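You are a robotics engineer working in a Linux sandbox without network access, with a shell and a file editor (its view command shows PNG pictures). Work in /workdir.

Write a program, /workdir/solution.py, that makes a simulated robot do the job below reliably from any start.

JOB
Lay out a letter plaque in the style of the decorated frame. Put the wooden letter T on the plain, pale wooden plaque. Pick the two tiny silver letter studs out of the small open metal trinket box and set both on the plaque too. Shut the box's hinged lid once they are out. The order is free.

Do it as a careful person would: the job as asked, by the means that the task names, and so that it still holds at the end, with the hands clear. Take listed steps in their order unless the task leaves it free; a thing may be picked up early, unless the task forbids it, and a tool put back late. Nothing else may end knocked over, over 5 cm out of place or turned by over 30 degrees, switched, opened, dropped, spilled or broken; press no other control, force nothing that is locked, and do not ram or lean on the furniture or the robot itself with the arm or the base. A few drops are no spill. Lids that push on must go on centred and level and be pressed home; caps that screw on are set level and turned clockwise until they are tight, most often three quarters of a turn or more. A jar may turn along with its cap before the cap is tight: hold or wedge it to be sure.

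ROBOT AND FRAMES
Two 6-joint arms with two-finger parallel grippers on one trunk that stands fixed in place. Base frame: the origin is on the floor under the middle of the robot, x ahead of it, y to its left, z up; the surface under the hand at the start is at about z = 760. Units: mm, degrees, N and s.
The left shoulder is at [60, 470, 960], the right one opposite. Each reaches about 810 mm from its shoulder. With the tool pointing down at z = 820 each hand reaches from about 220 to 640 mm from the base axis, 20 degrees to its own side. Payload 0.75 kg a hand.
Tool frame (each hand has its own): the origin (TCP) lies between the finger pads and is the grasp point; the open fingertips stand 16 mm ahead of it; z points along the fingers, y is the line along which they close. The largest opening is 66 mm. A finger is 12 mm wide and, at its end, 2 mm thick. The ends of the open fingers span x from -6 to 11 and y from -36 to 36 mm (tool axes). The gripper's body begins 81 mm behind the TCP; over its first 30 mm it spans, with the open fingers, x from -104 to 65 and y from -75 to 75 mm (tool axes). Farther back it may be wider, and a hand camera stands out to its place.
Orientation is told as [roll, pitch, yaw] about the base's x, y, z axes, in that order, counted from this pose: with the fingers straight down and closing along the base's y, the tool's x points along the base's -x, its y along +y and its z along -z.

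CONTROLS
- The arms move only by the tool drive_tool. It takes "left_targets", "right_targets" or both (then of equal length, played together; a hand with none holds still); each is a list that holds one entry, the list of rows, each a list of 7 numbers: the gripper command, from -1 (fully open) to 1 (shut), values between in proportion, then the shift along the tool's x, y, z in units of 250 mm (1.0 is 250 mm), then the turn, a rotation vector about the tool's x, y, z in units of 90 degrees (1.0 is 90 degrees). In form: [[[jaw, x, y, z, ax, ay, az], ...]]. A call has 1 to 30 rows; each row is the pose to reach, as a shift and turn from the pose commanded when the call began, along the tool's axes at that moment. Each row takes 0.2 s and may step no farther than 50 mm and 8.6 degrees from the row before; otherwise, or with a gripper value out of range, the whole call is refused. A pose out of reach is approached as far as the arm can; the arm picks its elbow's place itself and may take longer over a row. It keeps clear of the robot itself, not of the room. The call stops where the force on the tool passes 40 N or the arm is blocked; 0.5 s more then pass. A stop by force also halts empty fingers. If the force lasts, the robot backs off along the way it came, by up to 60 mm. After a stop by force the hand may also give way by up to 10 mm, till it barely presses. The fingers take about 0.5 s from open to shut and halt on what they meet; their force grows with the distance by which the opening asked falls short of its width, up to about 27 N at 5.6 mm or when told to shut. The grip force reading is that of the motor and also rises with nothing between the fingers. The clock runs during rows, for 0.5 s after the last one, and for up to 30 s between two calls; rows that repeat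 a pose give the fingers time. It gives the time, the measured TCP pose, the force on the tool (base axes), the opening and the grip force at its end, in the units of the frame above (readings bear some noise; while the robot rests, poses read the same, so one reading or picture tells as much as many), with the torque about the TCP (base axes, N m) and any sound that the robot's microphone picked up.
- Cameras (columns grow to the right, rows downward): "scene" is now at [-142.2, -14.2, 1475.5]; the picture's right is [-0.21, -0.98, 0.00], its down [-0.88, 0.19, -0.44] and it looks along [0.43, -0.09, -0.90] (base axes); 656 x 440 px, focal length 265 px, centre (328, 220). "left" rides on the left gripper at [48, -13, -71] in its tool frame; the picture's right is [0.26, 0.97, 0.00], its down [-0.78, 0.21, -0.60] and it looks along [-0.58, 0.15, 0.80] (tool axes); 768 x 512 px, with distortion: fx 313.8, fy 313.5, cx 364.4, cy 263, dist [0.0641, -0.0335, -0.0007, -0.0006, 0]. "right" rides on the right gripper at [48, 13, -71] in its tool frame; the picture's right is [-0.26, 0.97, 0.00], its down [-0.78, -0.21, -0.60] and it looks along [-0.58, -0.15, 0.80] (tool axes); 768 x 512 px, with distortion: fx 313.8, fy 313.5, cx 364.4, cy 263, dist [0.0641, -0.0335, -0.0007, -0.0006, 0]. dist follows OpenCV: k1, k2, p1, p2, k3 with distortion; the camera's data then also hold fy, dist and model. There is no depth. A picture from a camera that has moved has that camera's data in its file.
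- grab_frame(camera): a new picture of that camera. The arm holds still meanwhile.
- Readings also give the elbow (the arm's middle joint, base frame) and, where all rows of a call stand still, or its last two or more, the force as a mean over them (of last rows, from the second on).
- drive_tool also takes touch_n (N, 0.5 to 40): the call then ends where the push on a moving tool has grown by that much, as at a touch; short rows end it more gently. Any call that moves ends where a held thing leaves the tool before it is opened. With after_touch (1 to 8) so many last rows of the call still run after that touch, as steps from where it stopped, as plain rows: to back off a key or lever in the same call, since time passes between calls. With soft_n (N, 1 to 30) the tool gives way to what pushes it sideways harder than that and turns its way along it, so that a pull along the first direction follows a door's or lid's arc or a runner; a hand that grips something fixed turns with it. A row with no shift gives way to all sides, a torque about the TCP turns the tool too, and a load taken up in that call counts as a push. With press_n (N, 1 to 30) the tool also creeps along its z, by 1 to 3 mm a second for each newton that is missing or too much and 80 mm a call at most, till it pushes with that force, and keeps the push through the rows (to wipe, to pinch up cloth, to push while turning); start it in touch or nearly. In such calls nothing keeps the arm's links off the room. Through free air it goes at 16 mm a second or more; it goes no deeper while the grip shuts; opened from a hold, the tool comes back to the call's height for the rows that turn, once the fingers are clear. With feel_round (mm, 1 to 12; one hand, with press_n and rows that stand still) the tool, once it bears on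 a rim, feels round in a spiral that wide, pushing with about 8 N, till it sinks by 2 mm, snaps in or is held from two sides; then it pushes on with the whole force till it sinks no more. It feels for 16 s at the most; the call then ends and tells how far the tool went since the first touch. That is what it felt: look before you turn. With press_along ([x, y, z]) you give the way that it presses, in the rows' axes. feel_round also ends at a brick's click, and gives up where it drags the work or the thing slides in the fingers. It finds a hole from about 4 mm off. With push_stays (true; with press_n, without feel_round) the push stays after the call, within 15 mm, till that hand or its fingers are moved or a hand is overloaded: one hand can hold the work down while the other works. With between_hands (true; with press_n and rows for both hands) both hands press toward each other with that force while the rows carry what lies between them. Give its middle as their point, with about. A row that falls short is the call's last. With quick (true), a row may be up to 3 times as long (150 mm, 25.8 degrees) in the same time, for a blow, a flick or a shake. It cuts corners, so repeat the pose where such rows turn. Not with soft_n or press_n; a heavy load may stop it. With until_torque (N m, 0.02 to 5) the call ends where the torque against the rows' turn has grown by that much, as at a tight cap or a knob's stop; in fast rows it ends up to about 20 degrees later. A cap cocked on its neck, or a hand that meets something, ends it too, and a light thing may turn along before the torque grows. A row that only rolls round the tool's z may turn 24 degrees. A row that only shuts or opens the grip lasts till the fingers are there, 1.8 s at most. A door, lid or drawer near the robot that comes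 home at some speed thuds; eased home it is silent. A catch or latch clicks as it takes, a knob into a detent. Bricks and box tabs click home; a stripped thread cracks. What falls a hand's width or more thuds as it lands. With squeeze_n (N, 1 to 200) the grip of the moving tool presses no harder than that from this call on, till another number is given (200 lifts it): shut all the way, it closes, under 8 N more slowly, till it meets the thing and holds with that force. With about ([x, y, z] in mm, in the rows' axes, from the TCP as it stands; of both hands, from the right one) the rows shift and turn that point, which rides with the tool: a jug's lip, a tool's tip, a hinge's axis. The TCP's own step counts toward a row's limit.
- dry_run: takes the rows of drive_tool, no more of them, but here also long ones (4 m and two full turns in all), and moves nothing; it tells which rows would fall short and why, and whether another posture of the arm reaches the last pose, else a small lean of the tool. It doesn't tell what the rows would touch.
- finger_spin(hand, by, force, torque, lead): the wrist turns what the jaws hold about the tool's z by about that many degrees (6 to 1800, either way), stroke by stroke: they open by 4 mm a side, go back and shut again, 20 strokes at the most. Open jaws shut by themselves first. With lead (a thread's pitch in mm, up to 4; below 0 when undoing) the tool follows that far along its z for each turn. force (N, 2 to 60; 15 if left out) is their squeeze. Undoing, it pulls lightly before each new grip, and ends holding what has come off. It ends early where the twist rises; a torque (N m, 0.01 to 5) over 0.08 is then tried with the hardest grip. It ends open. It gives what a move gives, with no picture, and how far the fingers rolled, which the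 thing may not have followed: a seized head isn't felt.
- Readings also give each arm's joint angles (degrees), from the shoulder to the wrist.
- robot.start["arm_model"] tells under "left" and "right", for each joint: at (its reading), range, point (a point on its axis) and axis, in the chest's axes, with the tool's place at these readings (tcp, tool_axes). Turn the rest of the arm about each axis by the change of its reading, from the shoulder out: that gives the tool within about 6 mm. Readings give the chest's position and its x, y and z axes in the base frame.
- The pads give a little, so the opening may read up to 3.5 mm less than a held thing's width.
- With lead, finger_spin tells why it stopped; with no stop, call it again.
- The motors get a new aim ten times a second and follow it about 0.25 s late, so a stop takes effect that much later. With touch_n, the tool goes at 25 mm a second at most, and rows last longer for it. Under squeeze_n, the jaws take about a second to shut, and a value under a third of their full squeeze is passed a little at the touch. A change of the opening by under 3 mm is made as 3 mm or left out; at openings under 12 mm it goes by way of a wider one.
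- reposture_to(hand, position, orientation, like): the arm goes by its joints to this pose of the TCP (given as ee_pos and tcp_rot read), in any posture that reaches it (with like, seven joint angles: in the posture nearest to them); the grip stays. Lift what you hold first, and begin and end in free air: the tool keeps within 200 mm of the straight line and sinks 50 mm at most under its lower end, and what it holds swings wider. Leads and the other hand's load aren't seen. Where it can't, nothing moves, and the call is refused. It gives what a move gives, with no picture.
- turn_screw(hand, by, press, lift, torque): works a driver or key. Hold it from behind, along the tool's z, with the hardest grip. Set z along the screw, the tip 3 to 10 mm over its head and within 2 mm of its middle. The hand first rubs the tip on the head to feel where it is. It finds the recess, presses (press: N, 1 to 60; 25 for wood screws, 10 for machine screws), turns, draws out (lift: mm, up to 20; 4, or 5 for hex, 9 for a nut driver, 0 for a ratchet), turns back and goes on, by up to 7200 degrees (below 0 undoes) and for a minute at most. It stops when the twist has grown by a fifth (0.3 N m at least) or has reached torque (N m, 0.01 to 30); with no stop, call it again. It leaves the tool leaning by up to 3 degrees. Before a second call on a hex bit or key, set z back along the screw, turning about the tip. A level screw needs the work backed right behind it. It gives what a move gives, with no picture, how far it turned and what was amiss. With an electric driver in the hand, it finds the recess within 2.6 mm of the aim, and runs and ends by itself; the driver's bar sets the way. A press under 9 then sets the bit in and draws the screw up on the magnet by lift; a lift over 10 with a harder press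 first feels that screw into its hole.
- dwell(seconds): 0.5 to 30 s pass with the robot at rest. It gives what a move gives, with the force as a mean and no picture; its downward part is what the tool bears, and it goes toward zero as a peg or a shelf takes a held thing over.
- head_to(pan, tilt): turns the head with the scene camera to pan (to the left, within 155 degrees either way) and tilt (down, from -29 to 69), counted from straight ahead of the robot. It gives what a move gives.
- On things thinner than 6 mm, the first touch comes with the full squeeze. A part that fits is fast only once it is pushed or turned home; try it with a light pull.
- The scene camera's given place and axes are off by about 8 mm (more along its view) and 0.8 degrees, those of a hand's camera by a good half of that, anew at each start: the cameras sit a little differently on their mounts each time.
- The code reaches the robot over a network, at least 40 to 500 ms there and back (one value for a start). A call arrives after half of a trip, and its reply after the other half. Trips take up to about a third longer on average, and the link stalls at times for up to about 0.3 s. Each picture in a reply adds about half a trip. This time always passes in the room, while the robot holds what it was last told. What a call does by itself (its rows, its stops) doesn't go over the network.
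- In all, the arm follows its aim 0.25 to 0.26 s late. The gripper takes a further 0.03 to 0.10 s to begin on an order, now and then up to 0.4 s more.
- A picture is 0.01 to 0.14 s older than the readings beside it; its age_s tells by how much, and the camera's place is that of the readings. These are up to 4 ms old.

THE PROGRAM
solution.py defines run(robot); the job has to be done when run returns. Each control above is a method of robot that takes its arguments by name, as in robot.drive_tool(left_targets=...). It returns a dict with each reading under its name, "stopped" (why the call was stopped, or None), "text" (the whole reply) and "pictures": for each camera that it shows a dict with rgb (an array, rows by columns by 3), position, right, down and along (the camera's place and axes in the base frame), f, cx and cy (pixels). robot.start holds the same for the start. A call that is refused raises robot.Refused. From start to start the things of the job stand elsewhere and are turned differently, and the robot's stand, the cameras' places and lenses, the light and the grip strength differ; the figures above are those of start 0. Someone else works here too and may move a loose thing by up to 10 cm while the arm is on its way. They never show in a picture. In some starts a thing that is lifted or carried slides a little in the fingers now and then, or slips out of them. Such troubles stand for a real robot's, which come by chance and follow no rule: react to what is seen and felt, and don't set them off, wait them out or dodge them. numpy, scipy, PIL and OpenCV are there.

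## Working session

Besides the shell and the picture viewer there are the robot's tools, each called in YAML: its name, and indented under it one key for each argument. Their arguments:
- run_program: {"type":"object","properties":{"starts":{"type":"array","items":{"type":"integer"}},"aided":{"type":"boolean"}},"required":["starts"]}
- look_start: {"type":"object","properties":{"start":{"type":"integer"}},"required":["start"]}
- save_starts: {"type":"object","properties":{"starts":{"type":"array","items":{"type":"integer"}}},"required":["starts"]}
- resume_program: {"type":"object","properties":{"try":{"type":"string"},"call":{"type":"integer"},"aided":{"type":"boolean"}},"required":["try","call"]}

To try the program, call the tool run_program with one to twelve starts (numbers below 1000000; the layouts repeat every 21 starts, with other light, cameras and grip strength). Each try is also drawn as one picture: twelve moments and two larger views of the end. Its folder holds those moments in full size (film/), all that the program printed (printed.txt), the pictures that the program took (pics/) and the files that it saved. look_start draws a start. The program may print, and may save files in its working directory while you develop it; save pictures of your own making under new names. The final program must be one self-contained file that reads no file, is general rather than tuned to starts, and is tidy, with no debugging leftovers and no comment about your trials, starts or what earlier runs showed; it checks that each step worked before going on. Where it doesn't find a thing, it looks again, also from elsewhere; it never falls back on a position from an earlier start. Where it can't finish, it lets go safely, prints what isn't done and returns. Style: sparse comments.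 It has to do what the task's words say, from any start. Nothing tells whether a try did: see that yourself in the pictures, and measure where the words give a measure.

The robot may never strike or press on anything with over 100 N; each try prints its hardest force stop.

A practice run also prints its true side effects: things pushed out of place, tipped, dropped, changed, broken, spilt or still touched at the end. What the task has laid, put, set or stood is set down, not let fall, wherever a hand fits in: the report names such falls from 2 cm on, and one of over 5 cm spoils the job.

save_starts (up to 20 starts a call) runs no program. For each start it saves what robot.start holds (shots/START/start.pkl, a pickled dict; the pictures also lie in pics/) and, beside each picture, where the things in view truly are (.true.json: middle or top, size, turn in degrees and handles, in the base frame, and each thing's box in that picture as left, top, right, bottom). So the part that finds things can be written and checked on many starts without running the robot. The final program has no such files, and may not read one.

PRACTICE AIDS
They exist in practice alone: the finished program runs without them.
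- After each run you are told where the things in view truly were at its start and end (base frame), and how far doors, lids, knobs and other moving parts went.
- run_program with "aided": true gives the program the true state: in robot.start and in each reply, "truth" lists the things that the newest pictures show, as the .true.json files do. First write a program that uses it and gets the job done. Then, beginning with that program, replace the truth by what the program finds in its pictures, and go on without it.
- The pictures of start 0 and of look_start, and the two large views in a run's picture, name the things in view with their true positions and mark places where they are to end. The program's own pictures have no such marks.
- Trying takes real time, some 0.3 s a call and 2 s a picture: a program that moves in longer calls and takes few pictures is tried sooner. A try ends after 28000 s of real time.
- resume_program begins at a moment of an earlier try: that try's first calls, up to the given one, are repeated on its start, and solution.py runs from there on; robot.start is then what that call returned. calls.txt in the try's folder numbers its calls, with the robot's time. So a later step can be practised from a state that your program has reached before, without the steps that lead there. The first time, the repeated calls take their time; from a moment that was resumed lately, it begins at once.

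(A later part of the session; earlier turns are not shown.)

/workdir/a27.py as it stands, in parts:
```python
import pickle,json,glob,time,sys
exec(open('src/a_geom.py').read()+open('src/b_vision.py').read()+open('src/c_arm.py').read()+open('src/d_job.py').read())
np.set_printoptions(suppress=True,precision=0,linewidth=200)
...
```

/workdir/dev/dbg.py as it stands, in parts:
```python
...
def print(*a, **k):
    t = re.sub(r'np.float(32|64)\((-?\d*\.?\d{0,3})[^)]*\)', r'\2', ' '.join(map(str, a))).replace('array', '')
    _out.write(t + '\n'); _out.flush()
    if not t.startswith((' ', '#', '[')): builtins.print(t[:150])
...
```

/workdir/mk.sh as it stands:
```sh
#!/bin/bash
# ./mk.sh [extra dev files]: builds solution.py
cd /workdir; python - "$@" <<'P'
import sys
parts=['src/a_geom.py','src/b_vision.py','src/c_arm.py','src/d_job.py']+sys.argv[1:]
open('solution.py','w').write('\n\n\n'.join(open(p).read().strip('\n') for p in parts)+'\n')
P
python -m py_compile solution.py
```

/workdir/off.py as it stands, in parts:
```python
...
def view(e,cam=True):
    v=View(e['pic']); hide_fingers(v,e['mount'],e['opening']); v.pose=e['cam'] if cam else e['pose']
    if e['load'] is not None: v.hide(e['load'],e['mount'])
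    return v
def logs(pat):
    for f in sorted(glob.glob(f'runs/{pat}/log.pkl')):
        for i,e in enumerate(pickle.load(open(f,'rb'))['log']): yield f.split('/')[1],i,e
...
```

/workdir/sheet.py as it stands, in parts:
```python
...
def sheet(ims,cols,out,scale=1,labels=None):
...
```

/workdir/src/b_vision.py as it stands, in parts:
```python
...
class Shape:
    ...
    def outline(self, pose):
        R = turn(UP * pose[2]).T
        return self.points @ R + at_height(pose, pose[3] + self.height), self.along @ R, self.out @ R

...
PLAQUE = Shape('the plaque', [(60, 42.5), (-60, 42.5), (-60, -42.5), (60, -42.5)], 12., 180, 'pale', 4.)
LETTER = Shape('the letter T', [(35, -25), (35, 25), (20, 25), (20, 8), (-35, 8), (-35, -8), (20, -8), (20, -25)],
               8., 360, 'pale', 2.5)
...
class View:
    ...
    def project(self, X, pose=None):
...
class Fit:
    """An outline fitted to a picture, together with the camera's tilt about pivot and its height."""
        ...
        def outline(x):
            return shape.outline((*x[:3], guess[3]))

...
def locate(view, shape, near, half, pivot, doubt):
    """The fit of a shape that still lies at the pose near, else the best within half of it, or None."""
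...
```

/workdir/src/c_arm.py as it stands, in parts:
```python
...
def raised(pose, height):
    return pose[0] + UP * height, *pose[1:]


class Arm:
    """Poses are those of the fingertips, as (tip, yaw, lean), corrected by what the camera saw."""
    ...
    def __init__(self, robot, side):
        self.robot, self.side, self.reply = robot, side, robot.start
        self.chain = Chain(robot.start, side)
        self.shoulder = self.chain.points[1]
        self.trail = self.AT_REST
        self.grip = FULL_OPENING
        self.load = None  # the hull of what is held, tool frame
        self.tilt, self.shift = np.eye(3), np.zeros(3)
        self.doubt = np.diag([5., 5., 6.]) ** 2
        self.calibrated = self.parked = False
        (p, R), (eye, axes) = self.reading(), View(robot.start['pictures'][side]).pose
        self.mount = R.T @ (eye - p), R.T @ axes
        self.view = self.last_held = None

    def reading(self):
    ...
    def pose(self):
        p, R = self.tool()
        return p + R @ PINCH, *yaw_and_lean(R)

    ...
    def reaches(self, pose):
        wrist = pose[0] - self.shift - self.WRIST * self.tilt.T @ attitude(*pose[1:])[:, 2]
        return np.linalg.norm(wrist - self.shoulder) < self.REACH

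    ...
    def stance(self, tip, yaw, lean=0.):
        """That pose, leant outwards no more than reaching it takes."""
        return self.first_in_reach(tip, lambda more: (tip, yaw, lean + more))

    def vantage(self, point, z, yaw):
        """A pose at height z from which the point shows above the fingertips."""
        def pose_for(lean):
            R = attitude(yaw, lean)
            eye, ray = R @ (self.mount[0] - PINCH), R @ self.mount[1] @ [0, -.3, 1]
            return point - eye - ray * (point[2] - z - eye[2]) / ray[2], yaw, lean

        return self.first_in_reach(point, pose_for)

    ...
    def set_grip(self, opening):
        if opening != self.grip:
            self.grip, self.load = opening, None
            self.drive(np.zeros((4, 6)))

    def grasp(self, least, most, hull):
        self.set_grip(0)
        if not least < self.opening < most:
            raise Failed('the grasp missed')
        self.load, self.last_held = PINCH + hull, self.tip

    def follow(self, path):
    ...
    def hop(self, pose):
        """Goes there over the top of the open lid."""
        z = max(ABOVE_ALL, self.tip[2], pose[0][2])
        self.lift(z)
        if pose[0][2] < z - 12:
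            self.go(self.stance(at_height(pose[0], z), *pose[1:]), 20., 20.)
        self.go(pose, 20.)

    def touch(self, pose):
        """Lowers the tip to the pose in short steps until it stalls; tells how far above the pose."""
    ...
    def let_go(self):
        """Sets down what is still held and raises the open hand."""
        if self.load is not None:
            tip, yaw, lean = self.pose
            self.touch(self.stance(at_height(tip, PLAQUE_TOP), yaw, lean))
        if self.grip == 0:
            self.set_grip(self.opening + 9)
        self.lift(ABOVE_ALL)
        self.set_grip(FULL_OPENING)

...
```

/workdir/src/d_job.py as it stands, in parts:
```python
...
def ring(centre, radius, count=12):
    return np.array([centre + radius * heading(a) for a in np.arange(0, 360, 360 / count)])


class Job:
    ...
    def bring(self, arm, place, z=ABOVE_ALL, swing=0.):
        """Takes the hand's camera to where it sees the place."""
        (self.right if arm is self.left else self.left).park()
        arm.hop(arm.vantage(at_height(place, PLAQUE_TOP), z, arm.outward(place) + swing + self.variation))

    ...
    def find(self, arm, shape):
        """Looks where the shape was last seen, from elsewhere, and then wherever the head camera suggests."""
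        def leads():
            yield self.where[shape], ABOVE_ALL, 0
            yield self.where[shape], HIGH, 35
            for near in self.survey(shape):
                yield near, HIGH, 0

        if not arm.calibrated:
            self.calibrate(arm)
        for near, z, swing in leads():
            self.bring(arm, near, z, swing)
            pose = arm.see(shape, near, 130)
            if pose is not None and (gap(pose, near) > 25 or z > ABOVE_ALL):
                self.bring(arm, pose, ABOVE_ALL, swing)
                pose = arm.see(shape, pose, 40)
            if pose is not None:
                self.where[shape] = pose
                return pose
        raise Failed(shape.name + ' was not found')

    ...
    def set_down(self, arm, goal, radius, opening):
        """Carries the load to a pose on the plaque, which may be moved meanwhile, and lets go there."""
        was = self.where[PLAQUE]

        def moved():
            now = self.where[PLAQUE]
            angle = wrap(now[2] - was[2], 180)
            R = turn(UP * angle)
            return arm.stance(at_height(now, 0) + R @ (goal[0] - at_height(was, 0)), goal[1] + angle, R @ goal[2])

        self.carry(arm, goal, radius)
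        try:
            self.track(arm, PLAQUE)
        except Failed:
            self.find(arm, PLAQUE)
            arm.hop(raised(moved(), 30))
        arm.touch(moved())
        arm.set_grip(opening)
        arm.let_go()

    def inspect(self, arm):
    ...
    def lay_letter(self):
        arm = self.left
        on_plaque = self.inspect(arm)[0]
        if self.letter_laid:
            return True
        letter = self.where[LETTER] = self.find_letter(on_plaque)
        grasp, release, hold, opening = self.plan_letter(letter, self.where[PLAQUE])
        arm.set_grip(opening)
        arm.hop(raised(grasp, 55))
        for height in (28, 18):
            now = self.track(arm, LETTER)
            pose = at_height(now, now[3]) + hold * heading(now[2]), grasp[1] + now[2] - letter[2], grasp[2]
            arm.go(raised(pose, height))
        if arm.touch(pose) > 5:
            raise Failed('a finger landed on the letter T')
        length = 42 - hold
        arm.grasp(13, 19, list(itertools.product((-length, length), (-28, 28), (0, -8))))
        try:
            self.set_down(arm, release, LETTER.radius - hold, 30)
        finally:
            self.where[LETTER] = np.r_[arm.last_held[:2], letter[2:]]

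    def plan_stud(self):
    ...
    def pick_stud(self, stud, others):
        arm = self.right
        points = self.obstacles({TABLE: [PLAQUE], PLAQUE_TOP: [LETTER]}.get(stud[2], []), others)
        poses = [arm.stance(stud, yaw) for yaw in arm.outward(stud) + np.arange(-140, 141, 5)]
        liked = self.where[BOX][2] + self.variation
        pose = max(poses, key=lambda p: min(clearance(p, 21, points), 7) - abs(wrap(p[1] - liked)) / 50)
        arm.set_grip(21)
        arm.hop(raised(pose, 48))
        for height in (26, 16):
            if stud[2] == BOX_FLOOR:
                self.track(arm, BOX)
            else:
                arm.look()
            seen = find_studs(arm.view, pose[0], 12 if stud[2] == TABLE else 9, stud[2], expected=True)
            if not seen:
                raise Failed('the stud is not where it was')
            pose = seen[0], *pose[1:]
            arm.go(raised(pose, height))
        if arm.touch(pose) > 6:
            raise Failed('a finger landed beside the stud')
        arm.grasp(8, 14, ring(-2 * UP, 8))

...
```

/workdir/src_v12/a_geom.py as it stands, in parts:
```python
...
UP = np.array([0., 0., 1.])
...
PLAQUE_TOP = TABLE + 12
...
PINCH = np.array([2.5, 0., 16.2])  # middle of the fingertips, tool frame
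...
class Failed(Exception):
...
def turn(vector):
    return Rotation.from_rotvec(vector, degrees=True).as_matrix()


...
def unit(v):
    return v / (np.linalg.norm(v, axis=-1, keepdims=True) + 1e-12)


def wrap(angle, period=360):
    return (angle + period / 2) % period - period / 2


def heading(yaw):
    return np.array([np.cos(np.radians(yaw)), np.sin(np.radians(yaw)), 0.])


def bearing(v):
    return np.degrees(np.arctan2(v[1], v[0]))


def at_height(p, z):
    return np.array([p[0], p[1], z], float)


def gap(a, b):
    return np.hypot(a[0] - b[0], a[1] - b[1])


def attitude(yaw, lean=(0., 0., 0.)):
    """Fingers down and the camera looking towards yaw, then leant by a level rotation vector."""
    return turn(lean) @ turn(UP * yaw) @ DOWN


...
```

View /workdir/v/s.png

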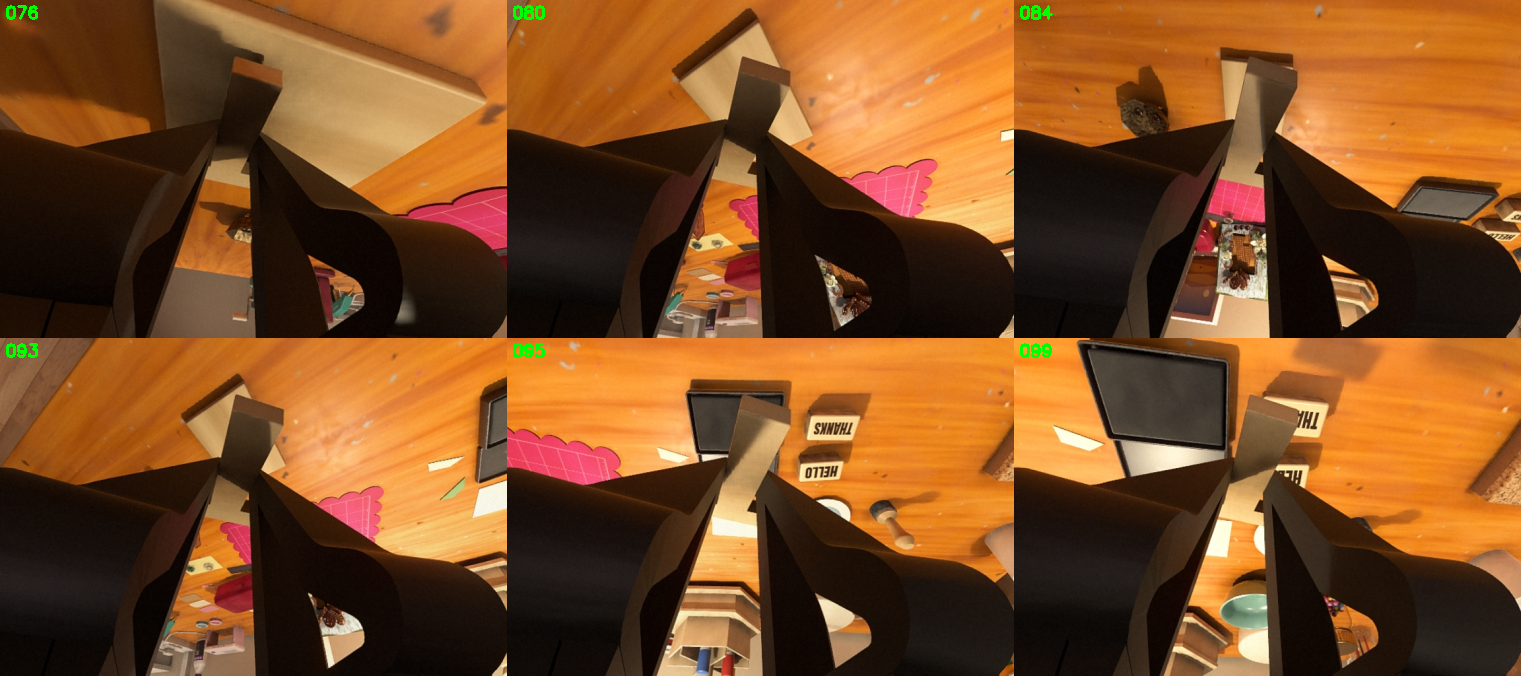

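```bash
cd /workdir && python - <<'P'
import re
def sub(path, old, new):
    s=open(path).read(); assert s.count(old)==1, (path, old, s.count(old)); open(path,'w').write(s.replace(old,new))
A,J='src/c_arm.py','src/d_job.py'
sub(A,"""        self.view = self.last_held = None
""","""        self.view = self.source = self.last_held = None
""")
sub(A,'''        """A pose at height z from which the point shows above the fingertips."""
        def pose_for(lean):
            R = attitude(yaw, lean)
            eye, ray = R @ (self.mount[0] - PINCH), R @ self.mount[1] @ [0, -.3, 1]
''','''        """A pose at height z from which the point shows above the fingertips, or beside what they hold."""
        aside = 0 if self.load is None else .55 * np.sign(self.mount[0][1])

        def pose_for(lean):
            R = attitude(yaw, lean)
            eye, ray = R @ (self.mount[0] - PINCH), R @ self.mount[1] @ [aside, -.3, 1]
''')
sub(A,'''    def grasp(self, least, most, hull):
        self.set_grip(0)
        if not least < self.opening < most:
            raise Failed('the grasp missed')
        self.load, self.last_held = PINCH + hull, self.tip
''','''    def grasp(self, pose, hull, least, most):
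        self.set_grip(0)
        if not least < self.opening < most:
            raise Failed('the grasp missed')
        self.load = PINCH + (hull - pose[0]) @ attitude(*pose[1:])
        self.source, self.last_held = pose, self.tip
''')
sub(A,'''        """Sets down what is still held and raises the open hand."""
        if self.load is not None:
            tip, yaw, lean = self.pose
            self.touch(self.stance(at_height(tip, PLAQUE_TOP), yaw, lean))
''','''        """Puts what is still held back where it lay, or failing that straight down, and raises the open hand."""
        if self.load is not None:
            (tip, yaw, lean), source, self.source = self.pose, self.source, None
            if source:
                self.hop(raised(source, 30))
            self.touch(source or self.stance(at_height(tip, PLAQUE_TOP), yaw, lean))
''')
sub(J,'''        arm.touch(moved())
        arm.set_grip(opening)
        arm.let_go()
''','''        arm.touch(moved())
        arm.set_grip(opening)
''')
sub(J,'''        length = 42 - hold
        arm.grasp(13, 19, list(itertools.product((-length, length), (-28, 28), (0, -8))))
        try:
            self.set_down(arm, release, LETTER.radius - hold, 30)
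        finally:
''','''        edge, _, out = LETTER.outline(now)
        arm.grasp(pose, np.vstack([edge + 3 * out - UP * depth for depth in (0, LETTER.height)]), 13, 19)
        try:
            self.set_down(arm, release, LETTER.radius - hold, 30)
        finally:
            arm.let_go()
''')
sub(J,"arm.grasp(8, 14, ring(-2 * UP, 8))","arm.grasp(pose, ring(pose[0] + 2 * UP, 8), 8, 14)")
sub(J,'''        finally:
            self.partings =''','''        finally:
            self.right.let_go()
            self.partings =''')
sub(J,'''        for near, z, swing in leads():
            self.bring(arm, near, z, swing)
''','''        for near, z, swing in leads():
            if not arm.reaches(arm.stance(at_height(near, PLAQUE_TOP), 0.)):
                continue
            self.bring(arm, near, z, swing)
''')
P
cat > a30.py <<'P'
exec(open('off.py').read())
import json,copy
cv2.setNumThreads(1)
items=[(run,i,e) for run,i,e in list(logs('01[2-9]_*'))+list(logs('021_*')) if e['load'] is not None and e.get('shape')=='PLAQUE' and e['tool'][0][2]<860 and e['found'] is not None and e['side']=='left' and e['truth']]
ims=[];labs=[]
for run,i,e in items:
    T=[t for t in e['truth'] if t['name']=='wooden letter T']
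    if not T: continue
    hold=42-(e['load']-PINCH)[:,0].max()
    p,R=e['tool']; tip=p+R@PINCH
    axis=np.cross(-UP,R[:,2]); lean=unit(axis)*np.degrees(np.arctan2(np.linalg.norm(axis),-R[2,2])); yaw=bearing(-turn(-lean)@R[:,0])
    ty=yaw+(0 if abs(wrap(T[0]['yaw']+90-yaw))<90 else 180)
    now=np.r_[(tip-hold*heading(ty))[:2],ty,tip[2]]
    edge,_,out=LETTER.outline(now); hull=np.vstack([edge+3*out-UP*d for d in (0,8)])
    e2=dict(e,load=PINCH+(hull-tip)@R)
    r=[]
    for ee in (e,e2):
        v=view(ee,cam=False); f=Fit(v,PLAQUE,e['near'],p,e['doubt'],spread=4.); g=locate(v,PLAQUE,e['near'],15,p,e['doubt'])
        r+=[round(f.seen,2),round(f.match,2),None if g is None else round(g.match,2),None if g is None else round(gap(g.pose,e['found']),1)]
    print(run,i,hold,*r)
    im=np.array(e['pic']['rgb'])[...,::-1].copy(); c,_=cv2.findContours((v.free>.5).astype(np.uint8),cv2.RETR_LIST,cv2.CHAIN_APPROX_SIMPLE); cv2.drawContours(im,c,-1,(0,255,0),1)
    for u in v.project(PLAQUE.outline(g.pose)[0],g.camera): cv2.circle(im,tuple(np.round(u).astype(int).tolist()),2,(255,0,0),-1)
    ims.append(im[:330]); labs.append(run[-8:]+' '+str(i))
sheet(ims[::2][:12],3,'v/s.png',.66,labs[::2][:12])
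P
python a30.py
```

```text
012_start1 13 0.0 0.69 0.96 0.96 0.0 0.64 0.94 0.94 0.1
012_start12 13 0.0 0.48 0.61 0.97 0.0 0.48 0.61 0.96 0.0
012_start9 13 0.0 0.32 1.0 1.0 0.0 0.48 0.92 0.92 1.3
013_start11 13 0.0 0.57 0.34 0.94 0.0 0.57 0.34 0.98 4.9
013_start12 18 0.0 0.46 0.98 0.98 0.0 0.46 0.98 0.98 0.0
014_start11 17 0.0 0.53 1.0 1.0 0.0 0.59 0.98 0.98 0.0
014_start12 12 0.0 0.45 0.61 0.97 0.0 0.45 0.61 0.96 0.1
014_start7 13 0.0 0.55 1.0 1.0 0.0 0.55 1.0 1.0 0.0
016_start4 56 0.0 0.42 0.98 0.98 0.0 0.62 0.98 0.98 0.0
016_start6 55 0.0 0.36 0.97 0.97 0.0 0.56 0.95 0.95 0.2
017_start4 40 0.0 0.39 1.0 1.0 0.0 0.6 1.0 1.0 0.1
017_start6 29 0.0 0.34 1.0 1.0 0.0 0.54 0.98 0.98 0.1
018_start3 25 0.0 0.31 0.97 0.97 0.0 0.47 0.92 0.92 0.3
018_start4 31 0.0 0.41 1.0 1.0 0.0 0.6 1.0 1.0 0.0
019_start13 31 0.0 0.6 0.97 0.97 0.0 0.6 0.97 0.97 0.0
019_start14 26 0.0 0.48 1.0 1.0 0.0 0.48 1.0 1.0 0.0
019_start17 25 0.0 0.31 0.12 1.0 0.0 0.5 0.39 0.93 1.2
021_start221 9 0.0 0.41 0.55 1.0 0.0 0.56 0.67 0.76 0.0
```

View /workdir/v/s.png

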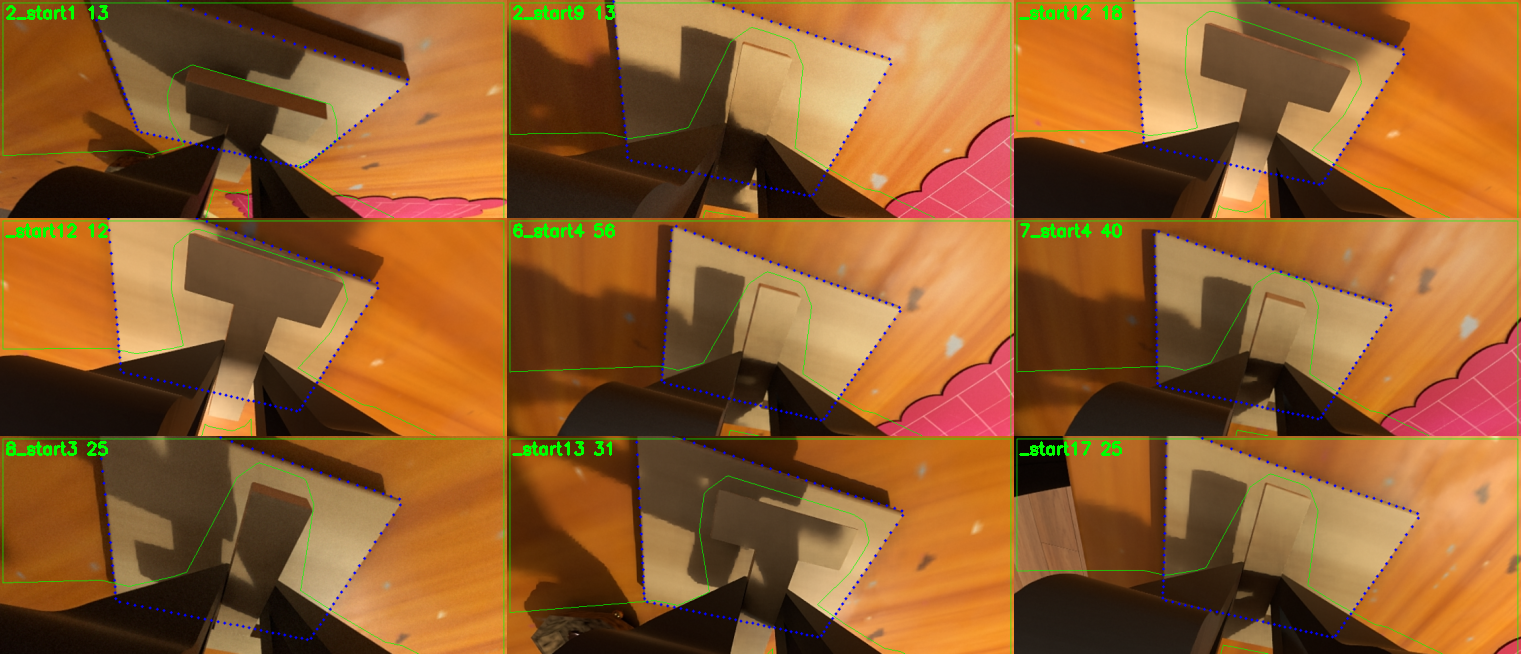

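```bash
cd /workdir && cat > dev/inject4.py <<'P'
# ---- fault injection: looks at the plaque fail while a load is held
_n = dict(left=0, right=0)
def _set_down(self, arm, *a, _s=Job.set_down):
    _n[arm.side] += 1
    _n['blind'] = 99 if _n[arm.side] == 1 else 1 if _n[arm.side] == 2 else 0
    print('INJECTED', arm.side, 'blind for', _n['blind'])
    return _s(self, arm, *a)
Job.set_down = _set_down
def _see(self, shape, near, half, _s=Arm.see):
    if self.load is not None and _n['blind']:
        _n['blind'] -= 1
        tilt, shift, doubt = self.tilt, self.shift.copy(), self.doubt
        r = _s(self, shape, near, half)
        self.tilt, self.shift, self.doubt = tilt, shift, doubt
        return None
    return _s(self, shape, near, half)
Arm.see = _see
P
./mk.sh dev/dbg.py dev/inject4.py
```

```text
(no output)
```

run_program:
  starts: [221,18,19]
  aided: true

```text
start 221: the program ran to its end; ended at 507 s after 271 calls; force stops 0; side effects: none; picture: runs/022_start221/film.png
truly, at the start (base frame, mm): wooden letter T middle [373.0, 117.0, 764.0], turned -113.0 degrees; wooden plaque middle [461.0, -33.0, 766.0], turned -3.0 degrees; letter stud middle [486.0, -186.0, 771.0], turned -90.0 degrees; letter stud middle [478.0, -211.0, 771.0], turned -90.0 degrees; trinket box lid middle [509.0, -155.0, 816.0], turned to 105.0 degrees (shut 0.0, open 105.0); trinket box middle [490.0, -200.0, 770.0], turned -90.0 degrees; chipboard scrap middle [590.0, -251.0, 761.0], turned -65.0 degrees; hole press lever middle [616.0, -460.0, 895.0], turned to -0.0 degrees (shut 0.0, open 30.0); middle desk drawer middle [481.0, -50.0, 653.0], slid to 0.0 (shut 0.0, open 320.0); chipboard scrap middle [582.0, -380.0, 761.0], turned -20.0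 degrees; chipboard scrap middle [651.0, 189.0, 761.0], turned -105.0 degrees; ink pad middle [640.0, 280.0, 768.0], turned -90.0 degrees; self-adhesive rose middle [670.0, -330.0, 766.0], turned -16.0 degrees; pink craft mat middle [708.0, -50.0, 761.0], turned -103.0 degrees; waxed backing card middle [680.0, -308.0, 760.0], turned -98.0 degrees; self-adhesive rose middle [690.0, -285.0, 766.0], turned -53.0 degrees
truly, at the end (base frame, mm): wooden letter T middle [458.0, -43.0, 776.0], turned 176.0 degrees; wooden plaque middle [462.0, -37.0, 766.0], turned -3.0 degrees; letter stud middle [493.0, -35.0, 774.0], turned -147.0 degrees; letter stud middle [430.0, -35.0, 774.0], turned -112.0 degrees; trinket box lid middle [497.0, -200.0, 783.0], turned to -0.0 degrees (shut 0.0, open 105.0); hole press lever middle [616.0, -460.0, 895.0], turned to -0.0 degrees (shut 0.0, open 30.0); chipboard scrap middle [582.0, -380.0, 761.0], turned -20.0 degrees; rubber stamp middle [600.0, 390.0, 774.0], turned -90.0 degrees; hole press pin middle [665.0, -460.0, 830.0], slid to -0.0 (shut 0.0, open 22.0); chipboard scrap middle [590.0, -251.0, 761.0], turned -65.0 degrees; left desk drawer middle [482.0, 500.0, 653.0], slid to 0.0 (shut 0.0, open 320.0); hole press middle [652.0, -460.0, 810.0], turned -90.0 degrees; ink pad middle [640.0, 280.0, 768.0], turned -90.0 degrees; rubber stamp middle [655.0, 390.0, 774.0], turned -85.0 degrees; right desk drawer middle [481.0, -600.0, 653.0], slid to 0.0 (shut 0.0, open 320.0)
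truly, parts that move: trinket box lid turns from 0 (shut) to 105 (open) degrees: 105 at the start, -0 to 105 on the way, -0 at the end; hole press lever turns from 0 (shut) to 30 (open) degrees: -0 at the start, -0 to -0 on the way, -0 at the end; middle desk drawer slides from 0 (shut) to 320 (open) mm: 0 at the start, 0 to 0 on the way, 0 at the end; left desk drawer slides from 0 (shut) to 320 (open) mm: 0 at the start, 0 to 0 on the way, 0 at the end; hole press pin slides from 0 (shut) to 22 (open) mm: -0 at the start, -0 to -0 on the way, -0 at the end; right desk drawer slides from 0 (shut) to 320 (open) mm: 0 at the start, 0 to 0 on the way, 0 at the end; pencil box lid turns from 0 (shut) to 100 (open) degrees: -0 at the start, -0 to -0 on the way, -0 at the end
INJECTED left blind for 99
Setback: the plaque was not found
INJECTED left blind for 1
INJECTED right blind for 99
Setback: the plaque was not found
INJECTED right blind for 1
INJECTED right blind for 0
Done.

start 18: the program ran to its end; ended at 755 s after 346 calls; force stops 0; side effects: none; picture: runs/022_start18/film.png
truly, at the start (base frame, mm): wooden letter T middle [427.0, 199.0, 764.0], turned -121.0 degrees; wooden plaque middle [394.0, 60.0, 766.0], turned -23.0 degrees; letter stud middle [436.0, -136.0, 771.0], turned -90.0 degrees; letter stud middle [428.0, -161.0, 771.0], turned -90.0 degrees; trinket box lid middle [459.0, -105.0, 816.0], turned to 105.0 degrees (shut 0.0, open 105.0); trinket box middle [440.0, -150.0, 770.0], turned -90.0 degrees; hole press lever middle [566.0, -410.0, 895.0], turned to -0.0 degrees (shut 0.0, open 30.0); chipboard scrap middle [540.0, -201.0, 761.0], turned -65.0 degrees; chipboard scrap middle [532.0, -330.0, 761.0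], turned -20.0 degrees; hole press pin middle [615.0, -410.0, 830.0], slid to -0.0 (shut 0.0, open 22.0); self-adhesive rose middle [620.0, -280.0, 766.0], turned -16.0 degrees; waxed backing card middle [630.0, -258.0, 760.0], turned -98.0 degrees; self-adhesive rose middle [640.0, -235.0, 766.0], turned -53.0 degrees; hole press middle [602.0, -410.0, 810.0], turned -90.0 degrees; chipboard scrap middle [601.0, 239.0, 761.0], turned -105.0 degrees; ink pad middle [590.0, 330.0, 768.0], turned -90.0 degrees
truly, at the end (base frame, mm): wooden letter T middle [398.0, 60.0, 776.0], turned 158.0 degrees; wooden plaque middle [395.0, 61.0, 766.0], turned -22.0 degrees; letter stud middle [434.0, 47.0, 774.0], turned 39.0 degrees; letter stud middle [371.0, 75.0, 774.0], turned -71.0 degrees; trinket box lid middle [446.0, -153.0, 783.0], turned to -0.0 degrees (shut 0.0, open 105.0); hole press lever middle [566.0, -410.0, 895.0], turned to -0.0 degrees (shut 0.0, open 30.0); rubber stamp middle [550.0, 440.0, 774.0], turned -90.0 degrees; chipboard scrap middle [532.0, -330.0, 761.0], turned -20.0 degrees; hole press pin middle [615.0, -410.0, 830.0], slid to -0.0 (shut 0.0, open 22.0); ink pad middle [590.0, 330.0, 768.0], turned -90.0 degrees; embosser crank middle [543.0, -690.0, 872.0], turned to 0.0 degrees (shut 0.0, open 720.0); rubber stamp middle [605.0, 440.0, 774.0], turned -85.0 degrees; trinket box middle [446.0, -153.0, 770.0], turned -92.0 degrees; hole press middle [602.0, -410.0, 810.0], turned -90.0 degrees; left desk drawer middle [432.0, 550.0, 653.0], slid to 0.0 (shut 0.0, open 320.0); chipboard scrap middle [540.0, -201.0, 761.0], turned -65.0 degrees
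truly, parts that move: trinket box lid turns from 0 (shut) to 105 (open) degrees: 105 at the start, -0 to 105 on the way, -0 at the end; hole press lever turns from 0 (shut) to 30 (open) degrees: -0 at the start, -0 to -0 on the way, -0 at the end; hole press pin slides from 0 (shut) to 22 (open) mm: -0 at the start, -0 to -0 on the way, -0 at the end; embosser crank turns from 0 (shut) to 720 (open) degrees: 0 at the start, 0 to 0 on the way, 0 at the end; right desk drawer slides from 0 (shut) to 320 (open) mm: 0 at the start, 0 to 0 on the way, 0 at the end; left desk drawer slides from 0 (shut) to 320 (open) mm: 0 at the start, 0 to 0 on the way, 0 at the end; middle desk drawer slides from 0 (shut) to 320 (open) mm: 0 at the start, 0 to 0 on the way, 0 at the end; pencil box lid turns from 0 (shut) to 100 (open) degrees: -0 at the start, -0 to -0 on the way, -0 at the end
INJECTED left blind for 99
Setback: the plaque was not found
INJECTED left blind for 1
INJECTED right blind for 99
STOP stopped in row 9 (right hand): the held thing left the tool; the commanded pose is now the measured one
Setback: it slipped out of the fingers
INJECTED right blind for 1
INJECTED right blind for 0
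Setback: the stud is not where it was
Setback: the open lid was not found
Setback: the open lid was not found
Setback: the open lid was not found
Setback: the open lid was not found
Setback: the open lid was not found
Setback: the open lid was not found
Setback: the open lid was not found
Setback: the open lid was not found
Setback: the open lid was not found
Setback: the open lid was not found
Setback: the open lid was not found
Setback: the open lid was not found
Setback: the open lid was not found
Setback: the open lid was not found
Setback: the open lid was not found
Setback: the open lid was not found
Setback: the open lid was not found
Setback: the open lid was not found
Not done: the studs are not both on the plaque; the lid is not shut

start 19: the program ran to its end; ended at 638 s after 324 calls; force stops 0; side effects: none; picture: runs/022_start19/film.png
truly, at the start (base frame, mm): wooden letter T middle [414.0, 204.0, 764.0], turned -133.0 degrees; wooden plaque middle [373.0, -26.0, 766.0], turned -37.0 degrees; letter stud middle [436.0, -136.0, 771.0], turned -90.0 degrees; letter stud middle [428.0, -161.0, 771.0], turned -90.0 degrees; trinket box lid middle [459.0, -105.0, 816.0], turned to 105.0 degrees (shut 0.0, open 105.0); hole press lever middle [566.0, -410.0, 895.0], turned to -0.0 degrees (shut 0.0, open 30.0); chipboard scrap middle [532.0, -330.0, 761.0], turned -20.0 degrees; hole press pin middle [615.0, -410.0, 830.0], slid to -0.0 (shut 0.0, open 22.0); trinket box middle [440.0, -150.0, 770.0], turned -90.0 degrees; chipboard scrap middle [540.0, -201.0, 761.0], turned -65.0 degrees; hole press middle [602.0, -410.0, 810.0], turned -90.0 degrees; self-adhesive rose middle [620.0, -280.0, 766.0], turned -16.0 degrees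; waxed backing card middle [630.0, -258.0, 760.0], turned -98.0 degrees; self-adhesive rose middle [640.0, -235.0, 766.0], turned -53.0 degrees; chipboard scrap middle [731.0, -314.0, 761.0], turned -130.0 degrees; right desk drawer middle [431.0, -550.0, 653.0], slid to 0.0 (shut 0.0, open 320.0)
truly, at the end (base frame, mm): wooden letter T middle [354.0, -14.0, 776.0], turned 143.0 degrees; wooden plaque middle [366.0, -20.0, 766.0], turned -36.0 degrees; letter stud middle [399.0, -24.0, 774.0], turned -115.0 degrees; letter stud middle [380.0, -36.0, 774.0], turned -78.0 degrees; trinket box lid middle [451.0, -150.0, 783.0], turned to -0.0 degrees (shut 0.0, open 105.0); hole press lever middle [566.0, -410.0, 895.0], turned to -0.0 degrees (shut 0.0, open 30.0); rubber stamp middle [550.0, 440.0, 774.0], turned -90.0 degrees; chipboard scrap middle [532.0, -330.0, 761.0], turned -20.0 degrees; hole press pin middle [615.0, -410.0, 830.0], slid to -0.0 (shut 0.0, open 22.0); ink pad middle [590.0, 330.0, 768.0], turned -90.0 degrees; embosser crank middle [543.0, -690.0, 872.0], turned to 0.0 degrees (shut 0.0, open 720.0); hole press middle [602.0, -410.0, 810.0], turned -90.0 degrees; rubber stamp middle [605.0, 440.0, 774.0], turned -85.0 degrees; trinket box middle [451.0, -150.0, 770.0], turned -91.0 degrees; right desk drawer middle [431.0, -550.0, 653.0], slid to 0.0 (shut 0.0, open 320.0); left desk drawer middle [432.0, 550.0, 653.0], slid to 0.0 (shut 0.0, open 320.0)
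truly, parts that move: trinket box lid turns from 0 (shut) to 105 (open) degrees: 105 at the start, -0 to 105 on the way, -0 at the end; hole press lever turns from 0 (shut) to 30 (open) degrees: -0 at the start, -0 to -0 on the way, -0 at the end; hole press pin slides from 0 (shut) to 22 (open) mm: -0 at the start, -0 to -0 on the way, -0 at the end; right desk drawer slides from 0 (shut) to 320 (open) mm: 0 at the start, 0 to 0 on the way, 0 at the end; embosser crank turns from 0 (shut) to 720 (open) degrees: 0 at the start, 0 to 0 on the way, 0 at the end; left desk drawer slides from 0 (shut) to 320 (open) mm: 0 at the start, 0 to 0 on the way, 0 at the end; middle desk drawer slides from 0 (shut) to 320 (open) mm: 0 at the start, 0 to 0 on the way, 0 at the end
Setback: the letter T is not where it was
INJECTED left blind for 99
Setback: the plaque was not found
INJECTED left blind for 1
INJECTED left blind for 0
INJECTED right blind for 99
Setback: the plaque was not found
INJECTED right blind for 1
INJECTED right blind for 0
Done.
```

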